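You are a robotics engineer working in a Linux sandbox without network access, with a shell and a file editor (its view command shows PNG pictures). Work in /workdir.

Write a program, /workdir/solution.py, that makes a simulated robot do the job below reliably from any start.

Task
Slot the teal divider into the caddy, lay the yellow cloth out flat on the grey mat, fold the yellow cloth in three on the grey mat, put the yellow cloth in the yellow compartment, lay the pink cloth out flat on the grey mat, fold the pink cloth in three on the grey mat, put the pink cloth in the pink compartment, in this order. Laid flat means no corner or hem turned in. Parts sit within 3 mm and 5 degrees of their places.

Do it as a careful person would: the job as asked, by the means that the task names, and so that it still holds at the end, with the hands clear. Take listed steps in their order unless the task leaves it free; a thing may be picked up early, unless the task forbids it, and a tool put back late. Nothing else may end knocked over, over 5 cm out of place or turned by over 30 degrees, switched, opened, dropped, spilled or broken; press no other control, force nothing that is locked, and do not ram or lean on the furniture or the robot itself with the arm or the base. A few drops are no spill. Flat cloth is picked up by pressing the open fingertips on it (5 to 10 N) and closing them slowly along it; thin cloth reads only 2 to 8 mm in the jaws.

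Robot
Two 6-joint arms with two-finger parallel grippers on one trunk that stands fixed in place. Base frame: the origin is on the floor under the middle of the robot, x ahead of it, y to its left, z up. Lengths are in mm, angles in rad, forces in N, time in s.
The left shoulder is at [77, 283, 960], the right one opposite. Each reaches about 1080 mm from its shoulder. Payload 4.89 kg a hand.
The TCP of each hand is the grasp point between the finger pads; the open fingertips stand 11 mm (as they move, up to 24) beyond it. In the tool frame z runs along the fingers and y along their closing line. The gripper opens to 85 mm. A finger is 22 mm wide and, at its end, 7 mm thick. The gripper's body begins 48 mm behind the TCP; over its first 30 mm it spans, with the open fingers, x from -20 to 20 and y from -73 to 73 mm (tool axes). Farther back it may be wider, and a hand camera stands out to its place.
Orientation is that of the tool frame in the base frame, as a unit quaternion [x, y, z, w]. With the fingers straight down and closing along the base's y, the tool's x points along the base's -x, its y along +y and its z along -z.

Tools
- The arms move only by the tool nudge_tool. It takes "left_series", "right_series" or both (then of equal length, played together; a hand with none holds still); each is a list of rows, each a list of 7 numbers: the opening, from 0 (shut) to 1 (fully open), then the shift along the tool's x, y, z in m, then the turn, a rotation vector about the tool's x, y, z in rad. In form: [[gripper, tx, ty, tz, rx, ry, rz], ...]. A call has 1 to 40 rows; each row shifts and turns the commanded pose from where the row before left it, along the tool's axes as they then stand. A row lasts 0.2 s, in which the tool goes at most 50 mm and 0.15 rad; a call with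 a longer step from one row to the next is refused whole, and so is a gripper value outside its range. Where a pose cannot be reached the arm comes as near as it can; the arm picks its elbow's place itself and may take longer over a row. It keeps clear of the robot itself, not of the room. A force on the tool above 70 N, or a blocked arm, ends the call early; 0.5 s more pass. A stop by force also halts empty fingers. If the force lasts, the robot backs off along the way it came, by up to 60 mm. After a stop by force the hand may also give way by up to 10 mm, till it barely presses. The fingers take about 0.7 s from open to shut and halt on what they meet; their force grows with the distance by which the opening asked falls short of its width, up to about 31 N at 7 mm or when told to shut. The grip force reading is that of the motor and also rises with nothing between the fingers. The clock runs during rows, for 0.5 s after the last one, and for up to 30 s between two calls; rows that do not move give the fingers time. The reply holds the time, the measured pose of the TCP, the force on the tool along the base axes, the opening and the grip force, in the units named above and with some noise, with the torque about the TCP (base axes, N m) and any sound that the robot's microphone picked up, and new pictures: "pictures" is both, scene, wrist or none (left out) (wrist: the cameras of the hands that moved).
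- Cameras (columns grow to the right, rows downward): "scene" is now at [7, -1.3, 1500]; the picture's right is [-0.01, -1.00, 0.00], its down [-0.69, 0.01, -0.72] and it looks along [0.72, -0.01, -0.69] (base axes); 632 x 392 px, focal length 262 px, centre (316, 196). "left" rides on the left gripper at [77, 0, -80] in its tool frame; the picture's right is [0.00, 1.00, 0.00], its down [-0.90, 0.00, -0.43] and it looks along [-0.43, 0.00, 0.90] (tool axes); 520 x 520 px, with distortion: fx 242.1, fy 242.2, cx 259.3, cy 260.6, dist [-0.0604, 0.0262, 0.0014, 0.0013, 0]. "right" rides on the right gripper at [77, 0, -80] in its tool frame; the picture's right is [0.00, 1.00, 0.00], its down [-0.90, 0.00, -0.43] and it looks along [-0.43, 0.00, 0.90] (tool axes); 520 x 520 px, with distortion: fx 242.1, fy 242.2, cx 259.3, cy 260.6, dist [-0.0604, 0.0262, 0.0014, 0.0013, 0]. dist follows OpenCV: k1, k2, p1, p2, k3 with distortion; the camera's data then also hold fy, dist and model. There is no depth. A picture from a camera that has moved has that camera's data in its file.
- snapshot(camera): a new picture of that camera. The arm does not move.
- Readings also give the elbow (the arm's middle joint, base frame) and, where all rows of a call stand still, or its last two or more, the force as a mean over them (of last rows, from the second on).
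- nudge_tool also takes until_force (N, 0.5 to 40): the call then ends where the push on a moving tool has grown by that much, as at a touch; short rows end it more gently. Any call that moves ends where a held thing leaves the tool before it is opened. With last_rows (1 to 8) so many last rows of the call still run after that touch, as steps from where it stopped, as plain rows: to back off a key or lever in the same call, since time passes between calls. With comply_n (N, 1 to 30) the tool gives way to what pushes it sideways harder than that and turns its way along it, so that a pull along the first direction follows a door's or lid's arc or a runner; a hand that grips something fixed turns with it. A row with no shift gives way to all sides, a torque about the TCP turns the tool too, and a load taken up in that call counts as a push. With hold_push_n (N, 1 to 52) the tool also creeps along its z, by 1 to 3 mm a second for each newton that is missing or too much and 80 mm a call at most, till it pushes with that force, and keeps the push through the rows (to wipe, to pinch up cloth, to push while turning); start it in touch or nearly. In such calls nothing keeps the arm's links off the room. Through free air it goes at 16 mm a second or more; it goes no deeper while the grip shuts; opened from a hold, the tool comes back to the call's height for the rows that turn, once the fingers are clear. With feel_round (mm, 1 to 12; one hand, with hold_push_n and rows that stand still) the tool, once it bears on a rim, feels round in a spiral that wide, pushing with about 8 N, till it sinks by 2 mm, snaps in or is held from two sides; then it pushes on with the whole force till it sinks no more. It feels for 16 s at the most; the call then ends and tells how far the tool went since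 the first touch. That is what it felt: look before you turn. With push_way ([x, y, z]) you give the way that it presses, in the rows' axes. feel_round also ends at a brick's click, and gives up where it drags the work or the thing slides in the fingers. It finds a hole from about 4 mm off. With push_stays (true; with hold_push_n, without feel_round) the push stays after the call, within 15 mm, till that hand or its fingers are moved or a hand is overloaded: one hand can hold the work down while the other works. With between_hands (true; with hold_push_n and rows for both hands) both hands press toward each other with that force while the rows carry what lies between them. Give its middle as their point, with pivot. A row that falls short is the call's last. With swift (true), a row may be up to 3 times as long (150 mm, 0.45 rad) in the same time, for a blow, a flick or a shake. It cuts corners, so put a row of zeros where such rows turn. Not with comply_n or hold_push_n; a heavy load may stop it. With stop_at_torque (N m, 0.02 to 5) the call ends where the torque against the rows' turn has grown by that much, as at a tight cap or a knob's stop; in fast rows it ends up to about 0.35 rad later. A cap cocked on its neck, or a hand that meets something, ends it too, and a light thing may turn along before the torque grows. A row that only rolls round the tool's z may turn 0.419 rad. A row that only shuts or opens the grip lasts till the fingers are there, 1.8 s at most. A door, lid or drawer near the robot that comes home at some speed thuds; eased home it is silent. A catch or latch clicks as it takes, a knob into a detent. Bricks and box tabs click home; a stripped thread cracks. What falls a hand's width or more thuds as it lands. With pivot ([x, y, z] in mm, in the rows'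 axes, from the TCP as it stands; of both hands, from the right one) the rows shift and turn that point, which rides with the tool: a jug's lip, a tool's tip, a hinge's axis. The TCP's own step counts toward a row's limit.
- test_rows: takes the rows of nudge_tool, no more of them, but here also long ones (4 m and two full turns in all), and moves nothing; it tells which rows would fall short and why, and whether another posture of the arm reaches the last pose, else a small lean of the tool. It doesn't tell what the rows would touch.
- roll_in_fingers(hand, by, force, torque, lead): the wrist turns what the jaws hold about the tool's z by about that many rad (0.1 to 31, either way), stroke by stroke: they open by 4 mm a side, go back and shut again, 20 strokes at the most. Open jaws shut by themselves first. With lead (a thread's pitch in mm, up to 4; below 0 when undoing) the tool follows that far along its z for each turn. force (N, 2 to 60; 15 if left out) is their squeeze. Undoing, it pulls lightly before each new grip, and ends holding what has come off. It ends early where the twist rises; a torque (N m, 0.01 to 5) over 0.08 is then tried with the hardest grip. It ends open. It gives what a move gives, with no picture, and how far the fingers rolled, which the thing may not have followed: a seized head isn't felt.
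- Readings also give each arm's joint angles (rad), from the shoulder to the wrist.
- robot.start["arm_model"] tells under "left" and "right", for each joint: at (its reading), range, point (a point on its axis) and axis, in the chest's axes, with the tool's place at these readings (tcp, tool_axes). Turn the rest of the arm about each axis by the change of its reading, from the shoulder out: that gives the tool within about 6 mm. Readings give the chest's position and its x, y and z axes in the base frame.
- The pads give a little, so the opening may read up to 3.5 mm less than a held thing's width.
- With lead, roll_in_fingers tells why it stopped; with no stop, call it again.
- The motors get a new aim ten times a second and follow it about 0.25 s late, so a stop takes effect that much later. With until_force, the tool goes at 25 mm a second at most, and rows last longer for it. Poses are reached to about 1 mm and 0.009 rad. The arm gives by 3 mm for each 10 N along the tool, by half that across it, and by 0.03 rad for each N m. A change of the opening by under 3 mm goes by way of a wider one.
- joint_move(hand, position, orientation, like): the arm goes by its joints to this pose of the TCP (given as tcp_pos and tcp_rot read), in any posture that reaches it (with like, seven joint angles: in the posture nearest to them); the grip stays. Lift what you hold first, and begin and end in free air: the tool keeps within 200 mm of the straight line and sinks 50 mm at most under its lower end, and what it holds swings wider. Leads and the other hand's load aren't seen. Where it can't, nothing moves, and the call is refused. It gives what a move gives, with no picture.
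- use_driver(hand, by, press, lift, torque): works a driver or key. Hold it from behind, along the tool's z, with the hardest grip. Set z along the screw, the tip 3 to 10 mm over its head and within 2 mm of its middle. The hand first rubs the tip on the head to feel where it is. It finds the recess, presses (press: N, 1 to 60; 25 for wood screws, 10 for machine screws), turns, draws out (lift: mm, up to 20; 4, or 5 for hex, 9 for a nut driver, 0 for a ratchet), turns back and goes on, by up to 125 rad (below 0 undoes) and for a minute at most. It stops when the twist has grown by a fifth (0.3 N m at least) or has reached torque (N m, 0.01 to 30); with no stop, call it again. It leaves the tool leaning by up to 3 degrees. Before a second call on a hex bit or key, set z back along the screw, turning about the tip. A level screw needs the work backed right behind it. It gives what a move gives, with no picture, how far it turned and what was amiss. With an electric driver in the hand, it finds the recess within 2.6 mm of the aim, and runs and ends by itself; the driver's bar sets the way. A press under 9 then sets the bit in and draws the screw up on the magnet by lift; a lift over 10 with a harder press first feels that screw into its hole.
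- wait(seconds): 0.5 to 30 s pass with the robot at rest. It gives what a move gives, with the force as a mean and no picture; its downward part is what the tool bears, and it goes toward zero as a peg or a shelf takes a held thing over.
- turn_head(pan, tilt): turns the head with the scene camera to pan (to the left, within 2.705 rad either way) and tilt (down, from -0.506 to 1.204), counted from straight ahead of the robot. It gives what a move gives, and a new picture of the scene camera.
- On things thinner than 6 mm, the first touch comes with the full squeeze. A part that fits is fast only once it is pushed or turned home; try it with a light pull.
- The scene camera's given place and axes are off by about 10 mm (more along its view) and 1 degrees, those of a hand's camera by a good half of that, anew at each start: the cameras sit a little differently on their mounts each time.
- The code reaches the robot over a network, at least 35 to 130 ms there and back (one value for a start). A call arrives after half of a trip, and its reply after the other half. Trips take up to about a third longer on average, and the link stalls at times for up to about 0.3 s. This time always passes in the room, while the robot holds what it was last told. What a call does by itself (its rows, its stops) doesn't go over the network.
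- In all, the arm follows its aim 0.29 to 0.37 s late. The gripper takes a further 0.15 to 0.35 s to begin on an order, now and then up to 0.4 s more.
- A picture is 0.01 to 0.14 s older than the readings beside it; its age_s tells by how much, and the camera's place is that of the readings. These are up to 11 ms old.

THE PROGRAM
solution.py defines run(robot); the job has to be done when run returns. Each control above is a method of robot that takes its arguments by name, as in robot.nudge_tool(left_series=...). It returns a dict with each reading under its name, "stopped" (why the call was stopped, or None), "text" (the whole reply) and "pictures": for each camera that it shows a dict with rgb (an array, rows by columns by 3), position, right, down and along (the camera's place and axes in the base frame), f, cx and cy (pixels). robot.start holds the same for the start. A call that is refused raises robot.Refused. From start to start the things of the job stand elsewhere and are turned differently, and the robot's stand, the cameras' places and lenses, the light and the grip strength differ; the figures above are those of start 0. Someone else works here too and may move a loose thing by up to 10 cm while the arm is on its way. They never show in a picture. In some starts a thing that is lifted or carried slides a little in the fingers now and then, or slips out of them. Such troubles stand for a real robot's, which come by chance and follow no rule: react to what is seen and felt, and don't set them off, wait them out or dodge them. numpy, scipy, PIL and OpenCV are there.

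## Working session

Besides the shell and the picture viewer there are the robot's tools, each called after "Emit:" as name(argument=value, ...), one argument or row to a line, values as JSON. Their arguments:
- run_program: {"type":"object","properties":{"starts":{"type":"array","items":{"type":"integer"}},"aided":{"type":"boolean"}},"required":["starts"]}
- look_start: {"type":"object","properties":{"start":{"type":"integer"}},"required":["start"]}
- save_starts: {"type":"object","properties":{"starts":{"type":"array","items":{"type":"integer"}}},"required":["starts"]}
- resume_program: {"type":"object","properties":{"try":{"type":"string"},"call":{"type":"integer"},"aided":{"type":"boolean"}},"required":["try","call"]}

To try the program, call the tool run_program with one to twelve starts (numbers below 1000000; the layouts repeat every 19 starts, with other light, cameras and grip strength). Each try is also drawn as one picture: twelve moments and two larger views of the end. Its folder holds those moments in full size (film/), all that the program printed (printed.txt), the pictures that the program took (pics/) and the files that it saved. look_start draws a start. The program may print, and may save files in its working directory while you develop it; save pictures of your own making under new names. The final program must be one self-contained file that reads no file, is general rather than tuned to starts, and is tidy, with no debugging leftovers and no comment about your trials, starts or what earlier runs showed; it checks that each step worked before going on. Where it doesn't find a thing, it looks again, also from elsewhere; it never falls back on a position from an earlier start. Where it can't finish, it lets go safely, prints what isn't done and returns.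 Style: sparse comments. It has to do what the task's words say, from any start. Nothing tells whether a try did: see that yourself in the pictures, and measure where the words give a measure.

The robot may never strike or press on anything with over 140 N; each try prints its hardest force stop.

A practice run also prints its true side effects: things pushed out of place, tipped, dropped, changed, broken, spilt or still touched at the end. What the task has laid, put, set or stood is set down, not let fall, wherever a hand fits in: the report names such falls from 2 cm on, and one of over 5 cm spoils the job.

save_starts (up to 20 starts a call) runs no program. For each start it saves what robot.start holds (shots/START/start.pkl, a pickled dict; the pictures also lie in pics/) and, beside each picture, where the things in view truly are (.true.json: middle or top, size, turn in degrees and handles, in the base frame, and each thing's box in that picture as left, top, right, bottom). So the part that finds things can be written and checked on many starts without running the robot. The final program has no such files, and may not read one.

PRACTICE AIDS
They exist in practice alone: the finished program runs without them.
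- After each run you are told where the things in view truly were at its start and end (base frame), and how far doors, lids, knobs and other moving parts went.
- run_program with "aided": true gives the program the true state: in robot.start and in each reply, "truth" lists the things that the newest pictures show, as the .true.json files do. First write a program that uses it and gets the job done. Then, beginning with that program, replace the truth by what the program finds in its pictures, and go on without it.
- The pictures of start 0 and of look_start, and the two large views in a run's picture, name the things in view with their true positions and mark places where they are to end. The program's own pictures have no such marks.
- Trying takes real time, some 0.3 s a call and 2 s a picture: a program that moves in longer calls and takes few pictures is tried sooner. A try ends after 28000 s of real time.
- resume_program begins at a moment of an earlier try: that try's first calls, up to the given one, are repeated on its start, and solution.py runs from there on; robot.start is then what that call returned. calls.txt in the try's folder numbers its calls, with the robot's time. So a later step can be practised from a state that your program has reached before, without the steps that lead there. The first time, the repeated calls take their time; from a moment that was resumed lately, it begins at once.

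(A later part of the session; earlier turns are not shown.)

```bash
cd /workdir; cat dev/p1_vision.py
```

```text
"""Slots the divider into the caddy, then lays out, folds and stores the two cloths."""
import cv2
import numpy as np
from scipy import ndimage
from scipy.optimize import least_squares
from scipy.spatial.transform import Rotation as Rot

HANDS = ('left', 'right')
UP = np.array([0.0, 0.0, 1.0])
TABLE_GUESS = 740.0
MAT_SIDE = 328.0
CLOTH = 260.0
BOARD = np.array([298.0, 5.0, 45.0])
CORNERS = ((-1, -1), (-1, 1), (1, 1), (1, -1))


class Failed(Exception):
    pass


class Slipped(Exception):
    pass


def unit(v):
    return np.asarray(v, float) / np.linalg.norm(v)


def heading(deg):
    return np.array([np.cos(np.radians(deg)), np.sin(np.radians(deg)), 0.0])


def bearing(v):
    return float(np.degrees(np.arctan2(v[1], v[0])))


def wrap(deg, period=360.0):
    return (deg + period / 2) % period - period / 2


def at(p, z):
    return np.array([p[0], p[1], z], float)


def left_of(v):
    return np.array([-v[1], v[0], 0.0])


# ---------------------------------------------------------------- pictures

class View:
    """A picture with its camera's pose, corrected by the mount error (turn, shift)."""

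    def __init__(self, pic, mount=(0,) * 6, white=(1, 1, 1)):
        self.rgb = np.asarray(pic['rgb'], np.float32) / np.asarray(white, np.float32)
        self.given = Rot.from_matrix(np.array([pic['right'], pic['down'], pic['along']], float).T)
        self.given_pos = np.array(pic['position'], float)
        self.K = np.array([[pic['f'], 0, pic['cx']], [0, pic.get('fy', pic['f']), pic['cy']], [0, 0, 1.0]])
        self.dist = np.array(pic['dist'], float) if pic.get('dist') is not None else np.zeros(5)
        self.remount(mount)

    def remount(self, mount):
        mount = np.array(mount, float)
        self.R = (self.given * Rot.from_rotvec(mount[:3])).as_matrix()
        self.pos = self.given_pos + self.given.apply(mount[3:])

    def project(self, pts):
        c = (np.asarray(pts, float) - self.pos) @ self.R
        z = np.maximum(c[..., 2], 1e-3)
        x, y = np.clip(c[..., 0] / z, -3, 3), np.clip(c[..., 1] / z, -3, 3)
        k1, k2, p1, p2, k3 = self.dist
        r2 = x * x + y * y
        s = 1 + r2 * (k1 + r2 * (k2 + r2 * k3))
        u = x * s + 2 * p1 * x * y + p2 * (r2 + 2 * x * x)
        v = y * s + p1 * (r2 + 2 * y * y) + 2 * p2 * x * y
        return np.stack([self.K[0, 0] * u + self.K[0, 2], self.K[1, 1] * v + self.K[1, 2]], -1)

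    def rays(self, pts):
        return (np.asarray(pts, float) - self.pos) @ self.R

    def hit(self, rays, z):
        d = rays @ self.R.T
        return self.pos + d * ((z - self.pos[2]) / d[:, 2:])

    def sample(self, pts):
        uv = self.project(pts).astype(np.float32)
        return cv2.remap(self.rgb, uv[..., 0], uv[..., 1], cv2.INTER_LINEAR)


class Plan:
    """A view seen from straight above, true to scale at one height."""

    def __init__(self, view, centre, half, z, res=1.0):
        self.origin, self.res, self.z = np.asarray(centre[:2], float) - half, res, z
        n = (2 * np.broadcast_to(half, 2) / res).astype(int)
        self.grid = self.world(np.stack(np.meshgrid(np.arange(n[0]), np.arange(n[1])), -1))
        self.rgb = view.sample(self.grid)

    def world(self, px):
        xy = self.origin + np.asarray(px, float) * self.res
        return np.concatenate([xy, np.full(xy.shape[:-1] + (1,), self.z)], -1)

    def rectangle(self, mask):
        """Centre, long side, short side and bearing of the long side."""
        c, (a, b), deg = cv2.minAreaRect(cv2.findNonZero(mask.astype(np.uint8)))
        if a < b:
            a, b, deg = b, a, deg + 90
        return self.world(c), (a + 1) * self.res, (b + 1) * self.res, wrap(deg, 180)


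def tones(rgb):
    """Log red/green, log blue/green and brightness, relative to the table's white."""
    r, g, b = np.moveaxis(rgb + 0.012, -1, 0)
    return np.log(r / g), np.log(b / g), rgb.max(-1)


def coloured(rgb, name):
    red, blue, level = tones(rgb)
    if name == 'yellow':
        return (blue < -0.45) & (red < 0.1 - 0.18 * blue) & (red > -0.1) & (level > 0.12)
    if name == 'pink':
        return (red > 0.24) & (blue > 0.08) & (blue < red) & (level > 0.12)
    if name == 'teal':
        return (red < -0.3) & (abs(blue) < 0.21) & (level > 0.12)
    if name == 'mat':
        return (abs(red + 0.13) < 0.09) & (abs(blue - 0.02) < 0.08) & (level > 0.2) & (level < 0.68)
    raise ValueError(name)


def closed(mask, size):
    return cv2.morphologyEx(mask.astype(np.uint8), cv2.MORPH_CLOSE, np.ones(np.broadcast_to(size, 2), np.uint8)) > 0


def blobs(mask, min_area, opening=3):
    mask = cv2.morphologyEx(mask.astype(np.uint8), cv2.MORPH_OPEN, np.ones((opening, opening), np.uint8))
    n, labels, stats, _ = cv2.connectedComponentsWithStats(mask)
    order = sorted(range(1, n), key=lambda i: -stats[i, cv2.CC_STAT_AREA])
    return [labels == i for i in order if stats[i, cv2.CC_STAT_AREA] >= min_area]


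def table_white(rgb):
    """The table's colour: the commonest hue among the bright places."""
    px = rgb.reshape(-1, 3)
    px = px[px.min(1) >= np.percentile(px.min(1), 70)]
    hues = np.stack(tones(px)[:2], -1)
    counts, edges = np.histogramdd(hues, [np.arange(-1.5, 1.5, 0.02)] * 2)
    peak = np.unravel_index(ndimage.gaussian_filter(counts, 1.5).argmax(), counts.shape)
    alike = (abs(hues - edges[0][list(peak)] - 0.01) < 0.2).all(1)
    px = px[alike] if alike.any() else px
    level = px.mean(1)
    return np.maximum(np.median(px[level >= np.percentile(level, 50)], 0), 1.0)


def edge_points(view, a, b, outward, reach, feature, inside, outside, count=60):
    """Points of the edge near the line a-b, where `feature` falls most steeply outward."""
    s = np.arange(-reach - 4, reach + 4.01, 0.25)
    base = np.linspace(a, b, count)
    rgb = view.sample(base[:, None] + s[None, :, None] * outward)
    fall = -ndimage.gaussian_filter1d(feature(rgb), 2.5, axis=1, order=1)
    fall[:, :16] = fall[:, -16:] = 0
    is_in, is_out = inside(rgb), outside(rgb)
    found = []
    for i, k in enumerate(fall.argmax(1)):
        if 16 < k < len(s) - 17 and is_in[i, k - 14] and is_out[i, k + 14]:
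            w = np.maximum(fall[i, k - 10:k + 11] - 0.35 * fall[i, k], 0)
            found.append(base[i] + outward * (w @ s[k - 10:k + 11]) / w.sum())
    return np.array(found).reshape(-1, 3)


class Frame:
    """A level frame on the table: u points roughly ahead, v to its left."""

    def __init__(self, centre, yaw):
        self.centre, self.yaw = np.array(centre, float), float(yaw)
        self.u = heading(yaw)
        self.v = left_of(self.u)
        self.z = self.centre[2]

    def point(self, u, v, z=0.0):
        return self.centre + u * self.u + v * self.v + z * UP

    def local(self, p):
        d = np.asarray(p, float) - self.centre
        return np.stack([d @ self.u, d @ self.v], -1)


def rough_mat(view):
    plan = Plan(view, (750, 0), np.array([450, 600]), TABLE_GUESS, 3.0)
    rgb = cv2.blur(plan.rgb, (3, 3)) / table_white(plan.rgb)
    best = None
    for blob in blobs(coloured(rgb, 'mat'), 0.5 * (MAT_SIDE / 3) ** 2, 7):
        centre, long, short, yaw = plan.rectangle(blob)
        miss = abs(long - MAT_SIDE) + abs(short - MAT_SIDE)
        if miss < 80 and (best is None or miss < best[0]):
            best = miss, Frame(centre, wrap(yaw, 90))


def mat_edges(view, mat, reach):
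    def bare(rgb):
        red, blue, level = tones(rgb)
        return (level > 0.5) & (abs(red) < 0.12) & (abs(blue) < 0.12)

    edges = []
    for k in range(4):
        out = heading(mat.yaw + 90 * k)
        mid, run = mat.centre + out * MAT_SIDE / 2, left_of(out) * (MAT_SIDE / 2 - 20)
        edges.append(view.rays(edge_points(view, mid - run, mid + run, out, reach,
                                           lambda rgb: -rgb[..., 1], lambda rgb: coloured(rgb, 'mat'), bare)))
    return edges


def fit_mount(views, mat):
    """The camera's mount error and the mat's pose from the mat's edges in several views."""
    x = np.r_[np.zeros(6), mat.centre, mat.yaw, MAT_SIDE]
    start = x.copy()
    spread = np.r_[[0.02] * 3, [8.0] * 3, [50.0] * 4, 4.0]
    for reach in (30, 12, 5):
        edges = [mat_edges(v, Frame(x[6:9], x[9]), reach) for v in views]

        def misfit(x):
            r = [(x - start) / spread]
            for view, sides in zip(views, edges):
                view.remount(x[:6])
                for k, rays in enumerate(sides):
                    r.append(((view.hit(rays, x[8]) - x[6:9]) @ heading(x[9] + 90 * k) - x[10] / 2) / 0.4)
            return np.concatenate(r)

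        fit = least_squares(misfit, x, loss='soft_l1', x_scale=np.r_[[0.005] * 3, [1.0] * 6, 0.3, 1.0])
        x = fit.x
        r = misfit(x)[len(x):] * 0.4
    good = (len(r) > 100 * len(views) and np.median(abs(r)) < 0.6 and abs(x[10] - MAT_SIDE) < 5
            and all(sum(len(sides[k]) for sides in edges) > 50 for k in range(4)))
    return (x[:6], Frame(x[6:9], x[9])) if good else None


def rough_caddy(view, near):
    """The caddy's frame at its floor and the side (+1 left, -1 right) of the yellow compartment."""
    plan = Plan(view, near, np.array([400, 650]), near[2] + 3, 2.5)
    floors = {}
    for name in ('yellow', 'pink'):
        found = [plan.rectangle(b) for b in blobs(closed(coloured(plan.rgb, name), 13), 2000, 5)]
        floors[name] = [r for r in found if 200 < r[1] < 340 and 70 < r[2] < 145]
    for y in floors['yellow']:
        for p in floors['pink']:
            if 100 < np.linalg.norm(y[0] - p[0]) < 165 and abs(wrap(y[3] - p[3], 180)) < 12:
                frame = Frame((y[0] + p[0]) / 2, y[3] + wrap(p[3] - y[3], 180) / 2)
                return frame, np.sign((y[0] - p[0]) @ frame.v)
    return None


def floor_edges(view, caddy, name, side, reach):
    """Points of a compartment floor's inner edge, near end and far end."""
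    channel = 1 if name == 'yellow' else 2
    tests = (lambda rgb: rgb[..., channel], lambda rgb: coloured(rgb, name), lambda rgb: rgb.max(-1) > 0.1)
    inner = edge_points(view, caddy.point(-125, 7 * side), caddy.point(125, 7 * side), -side * caddy.v, reach, *tests)
    return [inner] + [edge_points(view, caddy.point(150 * end, 20 * side), caddy.point(150 * end, 100 * side),
                                  end * caddy.u, reach, *tests, 20) for end in (-1, 1)]


def fit_caddy(view, caddy, yellow_side, least_ends=1):
    """Refines the caddy's frame on the inner edges and the ends of its two coloured floors."""
    for reach in (10, 3):
        lines = [(pts, axis, sign) for name, side in (('yellow', yellow_side), ('pink', -yellow_side))
                 for pts, axis, sign in zip(floor_edges(view, caddy, name, side, reach), (1, 0, 0), (side, -1, 1))
                 if len(pts) >= 8]
        long_edges = sum(axis for _, axis, _ in lines)
        if long_edges < 2 or len(lines) - long_edges < least_ends:
            return None

        def misfit(x):
            frame = Frame(at(x, caddy.z), x[2])
            return np.concatenate([[0.3 * (x[3] - 149), 0.01 * caddy.local(frame.centre)[0]]]
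                                  + [frame.local(pts)[:, axis] * sign - x[3 + axis] for pts, axis, sign in lines])

        fit = least_squares(misfit, np.r_[caddy.centre[:2], caddy.yaw, 149, 8], loss='cauchy', f_scale=0.4)
        caddy = Frame(at(fit.x, caddy.z), fit.x[2])
    log('  fit_caddy', fit.x, np.median(abs(fit.fun)), [len(l[0]) for l in lines])
    return caddy if np.median(abs(fit.fun)) < 0.5 and abs(fit.x[3] - 149) < 6 and abs(fit.x[4] - 8.5) < 2 else None


def rough_board(view, near, z, radius):
    plan = Plan(view, near, radius, z, 1.5)
    for blob in blobs(closed(coloured(plan.rgb, 'teal'), 25), 300, 2):
        centre, long, short, yaw = plan.rectangle(blob)
        if 220 < long < 380 and short < 0.4 * long:
            return Frame(centre, yaw)
    return None


def board_ends(view, centre, along, up):
    """The ends of the board's middle line, taken to lie in the plane given by a point and two axes."""
    s, t = np.meshgrid(np.arange(-260.0, 260), np.arange(-70.0, 70))
    rgb = view.sample(centre + s[..., None] * along + t[..., None] * up)
    for blob in blobs(closed(coloured(rgb, 'teal'), (3, 81)), 6000, 7):
        (s0, t0), (long, short), deg = cv2.minAreaRect(np.c_[s[blob], t[blob]].astype(np.float32))
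        if long < short:
            long, short, deg = short, long, deg + 90
        if abs(long - BOARD[0]) < 30 and short < 85:
            break
    else:
        return None
    cos, sin, _ = heading(wrap(deg, 180))
    centre, along, up = centre + s0 * along + t0 * up, cos * along + sin * up, cos * up - sin * along
    colour = np.median(rgb[blob], 0)
    tests = (lambda px: -np.linalg.norm(px - colour, axis=-1), lambda px: px[..., 1] > 0.1, lambda px: tones(px)[0] > -0.35)
    ends, rims = [], []
    for sign in (-1, 1):
        end, rim = centre + sign * along * long / 2, centre + sign * up * short / 2
        ends.append((edge_points(view, end - 12 * up, end + 12 * up, sign * along, 8, *tests, 12) - centre) @ along)
        rims.append([(edge_points(view, rim + k * 100 * along, rim + k * 136 * along, sign * up, 10, *tests, 12) - centre) @ up
                     for k in (-1, 1)])
    if min(map(len, ends + rims[0] + rims[1])) < 4:
        return None
    s = np.array([np.median(e) for e in ends])
    t = np.array([(np.median(low) + np.median(high)) / 2 for low, high in zip(*rims)])
    t = t.mean() + (t[1] - t[0]) * s / 236
    return centre + s[:, None] * along + t[:, None] * up


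def standing_board(view, board):
    """Refines the frame of the upright board, seen from its side."""
    for _ in range(2):
        ends = board_ends(view, board.centre, board.u, UP)
        if ends is None:
            return None
        a, b = view.hit(view.rays(ends), board.z)
        board = Frame((a + b) / 2, bearing(b - a))
    log('  standing', board.centre, board.yaw, np.linalg.norm(b - a))
    return board if abs(np.linalg.norm(b - a) - BOARD[0]) < 12 else None


def board_top(view, caddy):
    """Heights of the slotted board's upper edge over the caddy's floor, near both ends."""
    tops = [edge_points(view, caddy.point(70 * end, 0, BOARD[2]), caddy.point(125 * end, 0, BOARD[2]), UP, 16,
                        lambda rgb: -tones(rgb)[0], lambda rgb: tones(rgb)[0] < -0.3, lambda rgb: tones(rgb)[0] > -0.3, 20)
            for end in (-1, 1)]
    return np.array([np.median(top[:, 2]) - caddy.z for top in tops]) if min(map(len, tops)) > 4 else None


class Sheet:
    """A cloth's outline seen from above, in the frame of its bounding rectangle."""

    def __init__(self, plan, mask):
        self.plan, self.mask = plan, ndimage.binary_fill_holes(mask)
        centre, long, short, yaw = plan.rectangle(self.mask)
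        self.frame = Frame(centre, wrap(yaw, 90))
        self.size = np.array([long, short] if abs(yaw) < 45 else [short, long])
        self.area = self.mask.sum() * plan.res ** 2
        contours, _ = cv2.findContours(self.mask.astype(np.uint8), cv2.RETR_EXTERNAL, cv2.CHAIN_APPROX_NONE)
        self.outline = plan.world(max(contours, key=len)[:, 0])

    def covers(self, pts):
        px = (np.asarray(pts)[..., :2] - self.plan.origin) / self.plan.res
        return ndimage.map_coordinates(self.mask.astype(np.float32), [px[..., 1], px[..., 0]], order=1)

    def corner(self, end, side):
        return self.outline[np.argmax(self.frame.local(self.outline) @ [end, side])]

    def squareness(self, end, side):
        """How well the outline at this corner matches a right angle: 1 for a true, flat corner."""
        s, t = np.meshgrid(np.arange(-12, 45.0), np.arange(-12, 45.0))
        inside, best = (s > -1) & (t > -1), 0
        for turn in range(-24, 25, 4):
            u = heading(self.frame.yaw + turn)
            seen = self.covers(self.corner(end, side) - s[..., None] * end * u - t[..., None] * side * left_of(u))
            best = max(best, 1 - abs(seen - inside).sum() / inside.sum())
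        return best

    def corner_angle(self, end, side):
        """The outline's angle close to the corner, in degrees; a turned-in corner is blunt."""
        ring = np.array([heading(deg) for deg in range(0, 360, 3)])
        return 360 * self.covers(self.corner(end, side) + 14 * ring).mean()

    def sides(self):
        corners = np.array([self.corner(*c) for c in CORNERS])
        return np.linalg.norm(corners - np.roll(corners, 1, 0), axis=1)

    def edge_length(self, end):
        return np.linalg.norm(self.corner(end, 1) - self.corner(end, -1))


def find_sheet(view, name, near, half, z, caddy=None, res=1.0):
    """The largest patch of the cloth's colour near a place, leaving out the caddy."""
    plan = Plan(view, near, half, z, res)
    mask = coloured(cv2.blur(plan.rgb, (2, 2)) if res > 1 else plan.rgb, name)
    if caddy is not None:
        mask &= ~(abs(caddy.local(plan.grid)) < [160, 135]).all(-1)
    for blob in blobs(closed(mask, 3), 60 ** 2 / res ** 2):
        sheet = Sheet(plan, blob)
        if sheet.size.max() < 1.5 * CLOTH:
            return sheet
    return None
```

```bash
cd /workdir; cat dev/p2_motion.py
```

```text
# ---------------------------------------------------------------- motion

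CAMERA = np.array([77.0, 0.0, -80.0])
SIDE = {'left': 1, 'right': -1}
OTHER = {'left': 'right', 'right': 'left'}


class Pose:
    """TCP position, the bearing the hand's camera faces, the fingertips' lean (degrees) and the opening (mm)."""

    def __init__(self, pos, yaw=0.0, lean=(0, 0, 0), gap=85.0):
        self.pos, self.yaw, self.lean, self.gap = np.array(pos, float), float(yaw), np.array(lean, float), float(gap)

    @property
    def rot(self):
        tip = Rot.from_rotvec(np.radians([self.lean[1], -self.lean[0], 0]))
        return tip * Rot.from_euler('z', self.yaw, degrees=True) * Rot.from_quat([0, 1, 0, 0])

    @staticmethod
    def of(pos, rot, near_yaw, gap):
        z = rot.apply(UP)
        lean = at(z, 0) / max(np.hypot(z[0], z[1]), 1e-9) * np.degrees(np.arccos(np.clip(-z[2], -1, 1)))
        level = Rot.from_rotvec(np.radians([lean[1], -lean[0], 0])).inv() * rot
        return Pose(pos, near_yaw + wrap(bearing(level.apply([-1, 0, 0])) - near_yaw), lean, gap)

    @property
    def tip(self):
        return self.pos + tip_reach(self.gap) * self.rot.apply(UP)

    def but(self, **changes):
        return Pose(**{**vars(self), **changes})

    def moved(self, shift):
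        return self.but(pos=self.pos + shift)

    def opened(self, gap):
        """Another opening, with the fingertips staying at their depth."""
        return self.but(gap=gap).moved((tip_reach(self.gap) - tip_reach(gap)) * self.rot.apply(UP))

    def toward(self, other, t):
        return Pose(**{k: v + (vars(other)[k] - v) * t for k, v in vars(self).items()})


def tip_reach(gap):
    """How far the fingertips stand beyond the TCP at this opening."""
    return float(np.interp(gap, [0, 20, 40, 60, 85], [24.0, 24.0, 22.5, 18.5, 11.0]))


def camera_at(place, yaw, tilt=0.0):
    pose = Pose(place, yaw, -tilt * heading(yaw))
    return pose.moved(-pose.rot.apply(CAMERA))


def camera_on(target, yaw, distance, slope):
    """Looks at the target `slope` degrees from upright, with it in the clear upper half of the picture."""
    sight = np.sin(np.radians(slope)) * heading(yaw) - np.cos(np.radians(slope)) * UP
    return camera_at(target - distance * sight, yaw, 13 - slope)


class Arms:
    def __init__(self, robot):
        self.robot, self.now = robot, dict(robot.start)
        self.aim = {h: Pose((0, 0, 0), gap=85 if self.width(h) > 80 else max(self.width(h) - 8, 0)) for h in HANDS}
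        self.aim = {h: self.measured(h) for h in HANDS}
        self.holding = {h: None for h in HANDS}  # the least width at which a hand still holds its load
        self.mount = {c: np.zeros(6) for c in (*HANDS, 'scene')}
        self.white = {c: np.ones(3) for c in (*HANDS, 'scene')}
        chest = np.array(robot.start['chest position'])
        self.shoulder = {h: chest + robot.start['arm_model'][h]['point'][0] for h in HANDS}

    def measured(self, h):
        return Pose.of(self.now[h + '_tcp_pos'], Rot.from_quat(self.now[h + '_tcp_rot']), self.aim[h].yaw, self.aim[h].gap)

    def width(self, h):
        return self.now[h + '_grip_width']

    def force(self, h):
        return np.array(self.now.get(h + '_mean force') or self.now[h + '_contact_force'], float)

    def look(self, camera):
        pic = self.robot.snapshot(camera=camera)['pictures'][camera]
        return View(pic, self.mount[camera], self.white[camera])

    def spare_reach(self, h, pose):
        """How much of the upper and lower arm's length is left at this pose."""
        z = pose.rot.apply(UP)
        wrist = pose.pos - 242 * z - self.shoulder[h]
        ahead = heading(bearing(wrist) + SIDE[h] * np.degrees(np.arcsin(min(134 / np.hypot(*wrist[:2]), 1))))
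        wrist = wrist - 100 * unit(np.cross(z, left_of(ahead)))
        return 812 - np.hypot(wrist @ ahead, wrist[2])

    def outward(self, h, pos):
        return unit(at(pos - self.shoulder[h], 0))

    def in_reach(self, h, pose, spare=8.0):
        """The pose, leaning outward as far as it takes to reach it."""
        for extra in range(0, 62, 2):
            leaning = pose.but(lean=pose.lean + extra * self.outward(h, pose.pos))
            if self.spare_reach(h, leaning) >= spare:
                break
        return leaning

    def tips_at(self, h, point, yaw, gap=0.0, lean=(0, 0, 0), way=None):
        """The pose with the fingertips at this point, leaning `way` (else outward) as far as the reach asks."""
        way = self.outward(h, point) if way is None else way
        for extra in range(0, 62, 2):
            pose = Pose(point, yaw, lean + extra * way, gap)
            pose = pose.moved(point - pose.tip)
            if self.spare_reach(h, pose) >= 8:
                break
        return pose

    def go(self, step=45.0, turn=0.14, **kw):
        """Plays the way points given as left= and right= together; other arguments go to nudge_tool."""
        paths = {h: kw.pop(h) for h in HANDS if h in kw}
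        paths = {h: p if isinstance(p, list) else [p] for h, p in paths.items()}
        track = {h: [self.aim[h]] for h in paths}
        for i in range(max(map(len, paths.values()))):
            legs = {h: (track[h][-1], p[min(i, len(p) - 1)]) for h, p in paths.items()}
            n = max(max(np.linalg.norm(b.pos - a.pos) / step,
                        np.radians(np.hypot(b.yaw - a.yaw, np.linalg.norm(b.lean - a.lean))) / turn)
                    for a, b in legs.values())
            n = max(int(np.ceil(n - 1e-6)), 1)
            for h, (a, b) in legs.items():
                track[h] += [a.toward(b, (k + 1) / n).but(gap=b.gap) for k in range(n)]
        for first in range(0, len(track[h]) - 1, 40):
            if not self.play({h: t[first:first + 41] for h, t in track.items()}, kw):
                return False
        return True

    def play(self, track, options):
        series = {}
        track = {h: [p.but(gap=0) for p in poses] if self.holding[h] is not None else poses for h, poses in track.items()}
        for h, poses in track.items():
            rots = [p.rot for p in poses]
            series[h + '_series'] = [
                [float(np.clip(b.gap / 85, 0, 1)), *(ra.inv().apply(b.pos - a.pos) / 1000).tolist(),
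                 *(ra.inv() * rb).as_rotvec().tolist()]
                for a, b, ra, rb in zip(poses, poses[1:], rots, rots[1:])]
        self.now = self.robot.nudge_tool(**series, **options)
        arrived = not self.now['stopped']
        for h, poses in track.items():
            pos = np.array(self.now[h + '_tcp_pos'])
            aim = poses[-1]
            if self.now['stopped']:
                fine = [a.toward(b, t / 10).but(gap=b.gap) for a, b in zip(poses, poses[1:]) for t in range(11)]
                aim = min(fine[::-1], key=lambda p: np.linalg.norm(p.pos - pos))
            if 'hold_push_n' in options:
                z = aim.rot.apply(UP)
                aim = aim.moved(z * ((pos - aim.pos) @ z + 0.3 * max(-self.force(h) @ z, 0)))
            self.aim[h] = aim
            real = self.measured(h)
            if (np.linalg.norm(real.pos - aim.pos) > 5 + 0.3 * np.linalg.norm(self.force(h))
                    or (real.rot.inv() * aim.rot).magnitude() > 0.06):
                self.aim[h], arrived = real, False
        if self.now['stopped']:
            log('   stopped:', self.now['stopped'])
        lost = [h for h in track if self.holding[h] is not None and self.width(h) < self.holding[h]]
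        if lost:
            log('   LOST', lost, [self.width(h) for h in lost])
            for h in lost:
                self.holding[h] = None
            raise Slipped
        return arrived

    def travel(self, **targets):
        """A move through free air, tried again where the arm fell behind or was stopped."""
        targets = {h: [self.in_reach(h, p) for p in (path if isinstance(path, list) else [path])]
                   for h, path in targets.items()}
        if self.go(**targets):
            return True
        return self.go(step=25.0, **{h: path[-1] for h, path in targets.items()})

    def settle(self, *hands):
        """Waits in free air and takes the hands' real places as their aims."""
        self.go(**{h: [self.aim[h]] * 2 for h in hands})
        for h in hands:
            self.aim[h] = self.aim[h].but(pos=self.measured(h).pos)

    def set_down(self, poses):
        """Lowers the hands toward these poses till their load touches, then lets go."""
        self.go(**poses, step=10, until_force=3)
        self.holding = {h: None for h in HANDS}
        self.go(**{h: [self.aim[h].but(gap=self.width(h) + 22)] * 4 for h in poses})
        self.go(**{h: self.aim[h].moved(100 * UP) for h in poses}, step=20)

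    def parking(self, h):
        return Pose((480, 440 * SIDE[h], 1050))

    def rise(self, hands, z):
        low = {h: self.in_reach(h, self.aim[h].but(pos=at(self.aim[h].pos, z))) for h in hands if self.aim[h].pos[2] < z - 5}
        if low:
            self.go(**low)

    def park(self, *hands):
        hands = [h for h in hands if np.linalg.norm(self.aim[h].pos - self.parking(h).pos) > 20]
        if hands:
            self.rise(hands, TABLE_GUESS + 120)
            self.travel(**{h: self.parking(h) for h in hands})
```

```bash
cd /workdir; cat dev/p3_divider.py
```

```text
# ---------------------------------------------------------------- the table

class Table:
    """What is known of the work place; measuring the mat also calibrates the hand cameras."""

    def __init__(self, arms):
        self.arms = arms
        self.mats = {}
        self.caddy = self.yellow_side = None
        arms.park(*HANDS)
        rough = self.find_mat()
        for h in HANDS:
            rough = self.mats[h] = self.calibrate(h, rough)
            if h == 'left':
                arms.park(h)
        self.mat = self.mats['right']
        self.calibrate_head()

    def head_views(self):
        for pan, tilt in ((0.0, 0.8), (-0.45, 0.75), (0.45, 0.75), (0.0, 0.55)):
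            self.arms.robot.turn_head(pan=pan, tilt=tilt)
            yield self.arms.look('scene')

    def hand_views(self, h, places):
        for x, y in places:
            self.arms.travel(**{h: camera_at((x, y, TABLE_GUESS + 400), 0)})
            yield self.arms.look(h)

    def find_mat(self):
        for views in (self.head_views(), self.hand_views('left', ((600, 100), (600, -100)))):
            for view in views:
                mat = rough_mat(view)
                if mat is not None:
                    return mat
        raise Failed('the grey mat was not found')

    def calibrate(self, h, mat):
        arms, s = self.arms, SIDE[h]
        for attempt in range(3):
            arms.white[h], arms.mount[h] = np.ones(3), np.zeros(6)
            arms.travel(**{h: camera_at(mat.point(-105, 0, 310 + 30 * attempt), 0)})
            views = [arms.look(h)]
            mat = rough_mat(views[0]) or mat
            arms.white[h] = table_white(Plan(views[0], mat.centre, 220, mat.z, 3.0).rgb)
            views[0].rgb /= arms.white[h].astype(np.float32)
            for u, v, z, yaw, tilt in ((0, 40 * s, 280, -80 * s, 0), (-150, 0, 200, 0, -12), (0, -20 * s, 240, 80 * s, 22)):
                arms.travel(**{h: camera_at(mat.point(u, v, z + 30 * attempt), yaw, tilt)})
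                views.append(arms.look(h))
            fit = fit_mount(views, mat)
            if fit is not None:
                arms.mount[h] = fit[0]
                log('calib', h, np.degrees(fit[0][:3]), fit[0][3:], fit[1].centre, fit[1].yaw)
                return fit[1]
        raise Failed(f'the {h} camera could not be calibrated on the mat')

    def calibrate_head(self):
        view = next(self.head_views())
        seen = rough_mat(view)
        if seen is not None:
            self.arms.mount['scene'][:3] = Rot.align_vectors([view.rays(self.mat.centre)], [view.rays(seen.centre)])[0].as_rotvec()

    def left_view(self):
        """A picture of the left camera, placed as the right arm measures the table."""
        view, a, b = self.arms.look('left'), self.mats['left'], self.mats['right']
        turn = Rot.from_euler('z', b.yaw - a.yaw, degrees=True).as_matrix()
        view.R, view.pos = turn @ view.R, b.centre + turn @ (view.pos - a.centre)
        return view

    def search(self, finder, places):
        """The first result of `finder` in pictures of the head, then of the right hand."""
        self.arms.park(*HANDS)
        for view in self.head_views():
            tint = table_white(Plan(view, self.mat.centre, 260, self.mat.z, 3.0).rgb * self.arms.white['scene'])
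            view.rgb *= (self.arms.white['scene'] / tint).astype(np.float32)
            self.arms.white['scene'] = tint
            found = finder(view)
            if found is not None:
                return found
        for view in self.hand_views('right', [self.mat.point(u, v)[:2] for u, v in places]):
            found = finder(view)
            if found is not None:
                return found
        return None

    def find_caddy(self):
        found = self.search(lambda view: rough_caddy(view, self.mat.centre), ((-60, -300), (-60, 0), (80, -200)))
        if found is None:
            raise Failed('the caddy was not found')
        self.caddy, self.yellow_side = found

    def measure_caddy(self):
        """Averages two looks from either side of the slot."""
        fits = []
        for attempt in range(7):
            if self.caddy is None or (attempt == 4 and not fits):
                self.find_caddy()
            place = self.caddy.point(-25, 40 if attempt % 2 else -40, 270 + 30 * (attempt // 2))
            self.arms.travel(right=camera_at(place, self.caddy.yaw, 12))
            view = self.arms.look('right')
            self.caddy, self.yellow_side = rough_caddy(view, self.mat.centre) or (self.caddy, self.yellow_side)
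            fit = fit_caddy(view, self.caddy, self.yellow_side)
            if fit is None:
                continue
            self.caddy = fit
            fits.append(fit)
            if len(fits) > 1 and np.linalg.norm(fit.centre - fits[-2].centre) < 3:
                self.caddy = Frame((fit.centre + fits[-2].centre) / 2, (fit.yaw + fits[-2].yaw) / 2)
                return
        raise Failed('the caddy could not be measured')

    def caddy_unmoved(self):
        fit = fit_caddy(self.arms.look('right'), self.caddy, self.yellow_side, 0)
        if fit is None:
            return False
        off = self.caddy.local(fit.centre)
        return abs(off[0]) < 4 and abs(off[1]) < 1.5 and abs(fit.yaw - self.caddy.yaw) < 0.5


# ---------------------------------------------------------------- the divider

class Divider:
    REST_HEIGHT = 26.5  # of the standing board's middle over the mat
    RIM = 35.0  # of the caddy over its floor
    END = 122  # from the board's middle to a grasp at its end

    def __init__(self, table):
        self.table, self.arms = table, table.arms
        self.z = table.mat.z + self.REST_HEIGHT
        self.hold = None  # the board's middle and turn in the tool's frame
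        self.bias = None  # of the left camera along the slot
        self.slide = 0.0
        self.dropped, self.misses = False, 0

    def grasp_pose(self, board):
        """Square to the board and near its middle, leaning only as far as the reach asks."""
        options = []
        outward = self.arms.outward('right', board.centre)
        along = board.u * np.sign(board.u @ outward)
        across = board.v * np.sign(board.v @ outward)
        for shift in (0, 15, 30):
            for pitch in (0, 10, 20, 30):
                for roll in range(0, 46):
                    yaw = wrap(bearing(-along)) if pitch else wrap(board.yaw + 90, 180) - 90
                    rot = (Rot.from_rotvec(np.radians(roll) * np.cross(-UP, across))
                           * Pose((0, 0, 0), yaw, pitch * along).rot)
                    top = board.centre - shift * along + UP * BOARD[2] / 2
                    pose = Pose.of(top + (12 - 0.25 * roll) * rot.apply(UP), rot, yaw, 50)
                    if self.arms.spare_reach('right', pose) > 3:
                        options.append((3 * roll + 0.3 * pitch + 0.3 * shift, pose))
                        break
        if not options:
            raise Failed('the divider is out of reach')
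        return min(options, key=lambda o: o[0])[1]

    def find(self):
        board = self.table.search(lambda view: rough_board(view, self.table.mat.centre, self.z, 520),
                                  ((100, 0), (100, -250), (100, 150), (-100, 0)))
        if board is None:
            raise Failed('the divider was not found')
        return board

    def pick(self):
        arms = self.arms
        board = self.find()
        for attempt in range(12):
            lying = self.lying(board) if attempt or self.dropped else None
            if lying is not None:
                if self.raise_lying(lying):
                    return
                board = self.find()
                continue
            across = board.v * np.sign(board.v @ arms.outward('right', board.centre))
            arms.travel(right=camera_on(board.centre, bearing(across), 290 + 30 * (attempt % 3), 38))
            view = arms.look('right')
            seen = rough_board(view, board.centre, self.z, 320)
            if seen is None:
                board = self.find()
                continue
            exact = standing_board(view, seen)
            board = exact or seen
            if exact is None and attempt < 2:
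                continue
            grasp = self.grasp_pose(board)
            back = -grasp.rot.apply(UP)
            arms.travel(right=[grasp.moved(110 * back), grasp.moved(45 * back)])
            if not self.still_standing(board) or not arms.go(right=grasp, step=8, until_force=6):
                arms.go(right=arms.aim['right'].moved(100 * back))
                continue
            arms.go(right=[grasp.but(gap=g).moved(0.01 * k * back) for k, g in enumerate((35, 22, 14, 8, 0, 0))])
            log('closed', arms.width('right'), arms.force('right'), arms.now['right_ft_torque'])
            if not 2 < arms.width('right') < 8:
                arms.go(right=[grasp, grasp.moved(100 * back)])
                continue
            arms.holding['right'] = 1.5
            arms.go(right=grasp.moved(20 * back), step=8)
            arms.go(right=grasp.moved(60 * back + (1 - back[2]) * 60 * UP), step=25)
            upright = Rot.from_euler('z', board.yaw, degrees=True)
            tipped = Rot.align_vectors([grasp.rot.apply([0, 1, 0]), board.u],
                                       [board.v * np.sign(board.v @ grasp.rot.apply([0, 1, 0])), board.u])[0] * upright
            centre = board.centre + (UP - tipped.apply(UP)) * BOARD[2] / 2
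            self.hold = grasp.rot.inv().apply(centre - grasp.pos) * [1, 0, 1], grasp.rot.inv() * tipped
            return
        raise Failed('the divider could not be picked up')

    def still_standing(self, board):
        top = np.array([board.point(u, 0, BOARD[2] / 2) for u in np.linspace(-50, 50, 21)])
        near = np.stack([top + v * board.v for v in np.linspace(-5, 5, 11)])
        return coloured(self.arms.look('right').sample(near), 'teal').any(0).mean() > 0.7

    def lying(self, board):
        """The board's frame if it lies flat, judged from above."""
        arms, centre = self.arms, at(board.centre, self.table.mat.z + 5)
        arms.travel(right=camera_on(centre, bearing(arms.outward('right', centre)), 330, 18))
        plan = Plan(arms.look('right'), centre, 260, centre[2])
        picture(plan, 'board')
        for blob in blobs(closed(coloured(plan.rgb, 'teal'), 9), 6000):
            centre, long, short, yaw = plan.rectangle(blob)
            log('lying?', centre, long, short, yaw)
            if abs(long - BOARD[0]) < 35 and 33 < short < 65:
                return Frame(centre, yaw)
        return None

    def flat_grasps(self, board):
        """Grasps across the lying board, the best first: (hand, pose, whether it suits a handover)."""
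        options = []
        for h in HANDS:
            for u in (-self.END, -60, 0, 60, self.END):
                at_end = h == 'left' and abs(u) == self.END
                yaw = bearing(-u * board.u) if at_end else wrap(board.yaw, 180)
                point = at(board.point(u, 0), self.table.mat.z - 2)
                way = board.u * np.sign(board.u @ self.arms.outward(h, point))
                pose = self.arms.tips_at(h, point, yaw, 66, way=way)
                lean = np.linalg.norm(pose.lean)
                if lean < 55 and abs(yaw) < 150:
                    options.append((lean + abs(yaw) / 60 - abs(u) / 60 - 5 * at_end, h, pose, at_end and lean == 0))
        return [option[1:] for option in sorted(options, key=lambda o: o[0])]

    def raise_lying(self, board):
        """Takes the board across its width and hands it over, or first lays it on the mat within the left hand's reach."""
        arms, mat = self.arms, self.table.mat
        grasps = self.flat_grasps(board)
        if not grasps:
            raise Failed('the lying divider is out of reach')
        h, pose, direct = grasps[self.misses % len(grasps)]
        log('flat grasp', h, pose.pos, pose.yaw, pose.lean)
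        arms.park(OTHER[h])
        arms.travel(**{h: [pose.moved(130 * UP), pose.moved(50 * UP)]})
        arms.settle(h)
        arms.go(**{h: pose.moved(-6 * UP)}, step=8, until_force=4)
        down = arms.aim[h]
        arms.go(**{h: [down.opened(g).moved(UP) for g in (66, 58, 52, 46)] + [down.opened(46).but(gap=0).moved(UP)] * 3})
        log('flat closed', arms.width(h), arms.measured(h).pos[2] + 21.5 - 43 - mat.z, arms.force(h))
        if not 36 < arms.width(h) < 50:
            arms.go(**{h: [down.moved(3 * UP)] * 3 + [down.moved(70 * UP)]})
            self.misses += 1
            return False
        arms.holding[h], self.misses = 30.0, 0
        arms.go(**{h: arms.aim[h].moved(75 * UP)}, step=15)
        if direct and self.hand_over():
            return True
        on_mat = pose.moved(at(mat.centre - board.centre, 0))
        arms.go(**{h: on_mat.moved(80 * UP)}, step=25, turn=0.08)
        arms.set_down({h: on_mat.moved(-8 * UP)})
        return False

    def hand_over(self):
        """The left hand tips the board, and the right hand takes it by its upper edge."""
        arms, mat = self.arms, self.table.mat
        centre = mat.point(20, 0, 140)
        offer = Pose(centre - self.END * mat.u, mat.yaw, -45 * mat.v)
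        offer = offer.moved(-18 * offer.rot.apply(UP))
        grasp = Pose(centre, mat.yaw, 45 * mat.v, 66)
        back = -grasp.rot.apply(UP)
        grasp = grasp.moved(11 * back)
        if not arms.go(left=[offer.but(lean=0 * UP), offer], step=25, turn=0.08):
            return False
        arms.travel(right=[grasp.moved(150 * back), grasp.moved(60 * back)])
        if arms.go(right=grasp, step=8, until_force=4):
            arms.go(right=[grasp.but(gap=g).moved(0.01 * k * back) for k, g in enumerate((50, 35, 22, 14, 8, 0, 0))])
        log('handed', arms.width('right'), arms.width('left'), arms.force('right'))
        if not 2 < arms.width('right') < 20:
            arms.go(right=[arms.aim['right'].but(gap=66)] * 3 + [grasp.moved(150 * back)])
            arms.park('right')
            return False
        arms.holding = {'left': None, 'right': 1.5}
        offer = offer.but(gap=75)
        arms.go(left=[offer] * 3 + [offer.moved(-120 * offer.rot.apply(UP))], step=20)
        arms.park('left')
        self.hold = np.array([0, 0, 11.0]), Pose(centre).rot.inv()
        return True

    def tool_for(self, near, far, slide=0.0):
        """The hand's pose that puts the held board's lower corners at (aside, height over the caddy's floor)."""
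        caddy, (offset, turn) = self.table.caddy, self.hold
        aside, rise = np.subtract(far, near) / BOARD[0]
        board = Rot.from_euler('ZY', [np.radians(caddy.yaw) + aside, -np.arcsin(rise)])
        centre = caddy.point(slide, *np.add(near, far) / 2) + board.apply(UP) * BOARD[2] / 2
        rot = board * Rot.from_euler('z', np.pi * (turn.apply([1, 0, 0])[0] > 0)) * turn.inv()
        return Pose.of(centre - rot.apply(offset), rot, caddy.yaw, 0)

    def hover(self):
        """Brings the board next to the slot and makes sure that the caddy is still there."""
        for attempt in range(3):
            self.arms.travel(right=self.tool_for((25, self.RIM + 55), (25, self.RIM + 55)))
            if attempt == 2 or self.table.caddy_unmoved():
                return
            self.table.measure_caddy()

    def side_views(self):
        caddy = self.table.caddy
        for attempt in range(3):
            stand = camera_on(caddy.point(0, 0, self.RIM + 15), caddy.yaw - 90, 320 + 30 * attempt, 55 - 5 * attempt)
            if np.linalg.norm(self.arms.aim['left'].pos - stand.pos) > 20:
                self.arms.travel(left=stand)
            yield self.table.left_view()

    def seen_board(self, centre):
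        """The middle and the slope of the board over the slot, judged against the caddy by the left camera."""
        caddy = self.table.caddy
        for view in self.side_views():
            ends = board_ends(view, centre, caddy.u, UP)
            floor = floor_edges(view, caddy, 'yellow' if self.table.yellow_side > 0 else 'pink', 1, 8)[1:]
            if self.bias is None and min(map(len, floor)) > 4:
                self.bias = np.mean([np.median(caddy.local(pts)[:, 0]) for pts in floor]) * caddy.u
            if ends is not None and self.bias is not None:
                log('seen', ends.mean(0) - centre, self.bias, ends[1, 2] - ends[0, 2], np.linalg.norm(ends[1] - ends[0]))
                return ends.mean(0) - self.bias, np.arcsin((ends[1, 2] - ends[0, 2]) / BOARD[0])
        raise Failed('the held divider could not be seen')

    def measure_hold(self):
        """Updates how the board sits in the fingers; returns the heights of its near and far lower corner."""
        tool, (offset, turn) = self.arms.measured('right'), self.hold
        centre, slope = self.seen_board(tool.pos + tool.rot.apply(offset))
        along = (tool.rot * turn).apply([1, 0, 0])
        slipped = slope - np.arcsin(along[2] * np.sign(along @ self.table.caddy.u))
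        turn = tool.rot.inv() * Rot.from_rotvec(-slipped * self.table.caddy.v) * tool.rot * turn
        self.hold = tool.rot.inv().apply(centre - tool.pos) * [1, 0, 1], turn
        return centre[2] - self.table.caddy.z - BOARD[2] / 2 + np.array([-0.5, 0.5]) * slope * BOARD[0]

    def sweep(self, width):
        """Places (aside, height) for a lower corner that feels from side to side for its slot as it sinks."""
        t = np.linspace(0, 1, 39)
        aside = width * np.sin(6 * np.pi * t) * np.interp(t, [0, 0.1, 0.75, 1], [0.6, 1, 1, 0.3])
        return np.c_[aside, self.RIM + np.interp(t, [0, 0.75, 1], [1.5, -3.5, -8])]

    def enter(self, width):
        """Feels the far end into its ribs, then the near end while the far one bears against the caddy's wall."""
        arms, rim = self.arms, self.RIM
        self.bias, self.slide = None, 3.0
        for near, far in ((45, 45), (20, 10)):
            arms.go(right=self.tool_for((0, rim + near), (0, rim + far), -3), step=15)
            arms.settle('right')
            self.measure_hold()
        arms.go(right=[self.tool_for((0, rim + 10), far, -3) for far in self.sweep(width)])
        heights = self.measure_hold()
        log('far', heights - rim, arms.force('right'), arms.now['right_ft_torque'])
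        for width in (3.0, 4.0, 5.0):
            if heights[1] > rim - 3.5:
                return False
            arms.go(right=self.tool_for((0, rim + 6), (0, rim - 8), self.slide), step=2)
            log('wall', arms.force('right'), arms.now['right_ft_torque'])
            slides = self.slide + np.linspace(0, 1.5, 39)
            arms.go(right=[self.tool_for(near, (0, rim - 8), slide) for near, slide in zip(self.sweep(width), slides)])
            self.slide = slides[-1]
            heights = self.measure_hold()
            log('near', heights - rim, arms.force('right'), arms.now['right_ft_torque'])
            if heights.max() < rim - 3.5:
                return True
        return False

    def press_home(self):
        """Presses the board down, and lets go if it then stands level on the caddy's floor."""
        arms = self.arms
        arms.go(right=[self.tool_for((0, z), (0, z), self.slide - 1) for z in (14, -6)], step=4, until_force=6)
        level = arms.aim['right']
        arms.go(right=[level] * 6, hold_push_n=12)
        log('down', arms.measured('right').pos - self.tool_for((0, 0), (0, 0)).pos, arms.force('right'), arms.now['right_ft_torque'])
        arms.go(right=level)
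        if not self.seated():
            return False
        arms.holding['right'] = None
        arms.go(right=level.but(gap=30))
        arms.go(right=level.but(gap=30).moved(80 * UP))
        return True

    def seated(self):
        for view in self.side_views():
            tops = board_top(view, self.table.caddy)
            log('seated?', tops)
            if tops is not None:
                return abs(tops - BOARD[2] - 1).max() < 6
        return False

    def slot_in(self):
        arms = self.arms
        self.table.measure_caddy()
        for attempt in range(7):
            try:
                if arms.holding['right'] is None:
                    self.pick()
                self.hover()
                if self.enter(3.0 + 0.7 * min(attempt, 3)) and self.press_home() and self.seated():
                    log('seated', True)
                    return
                arms.go(right=arms.aim['right'].moved(45 * UP), step=12)
            except Slipped:
                self.dropped = True
        raise Failed('the divider did not go into its slot')
```

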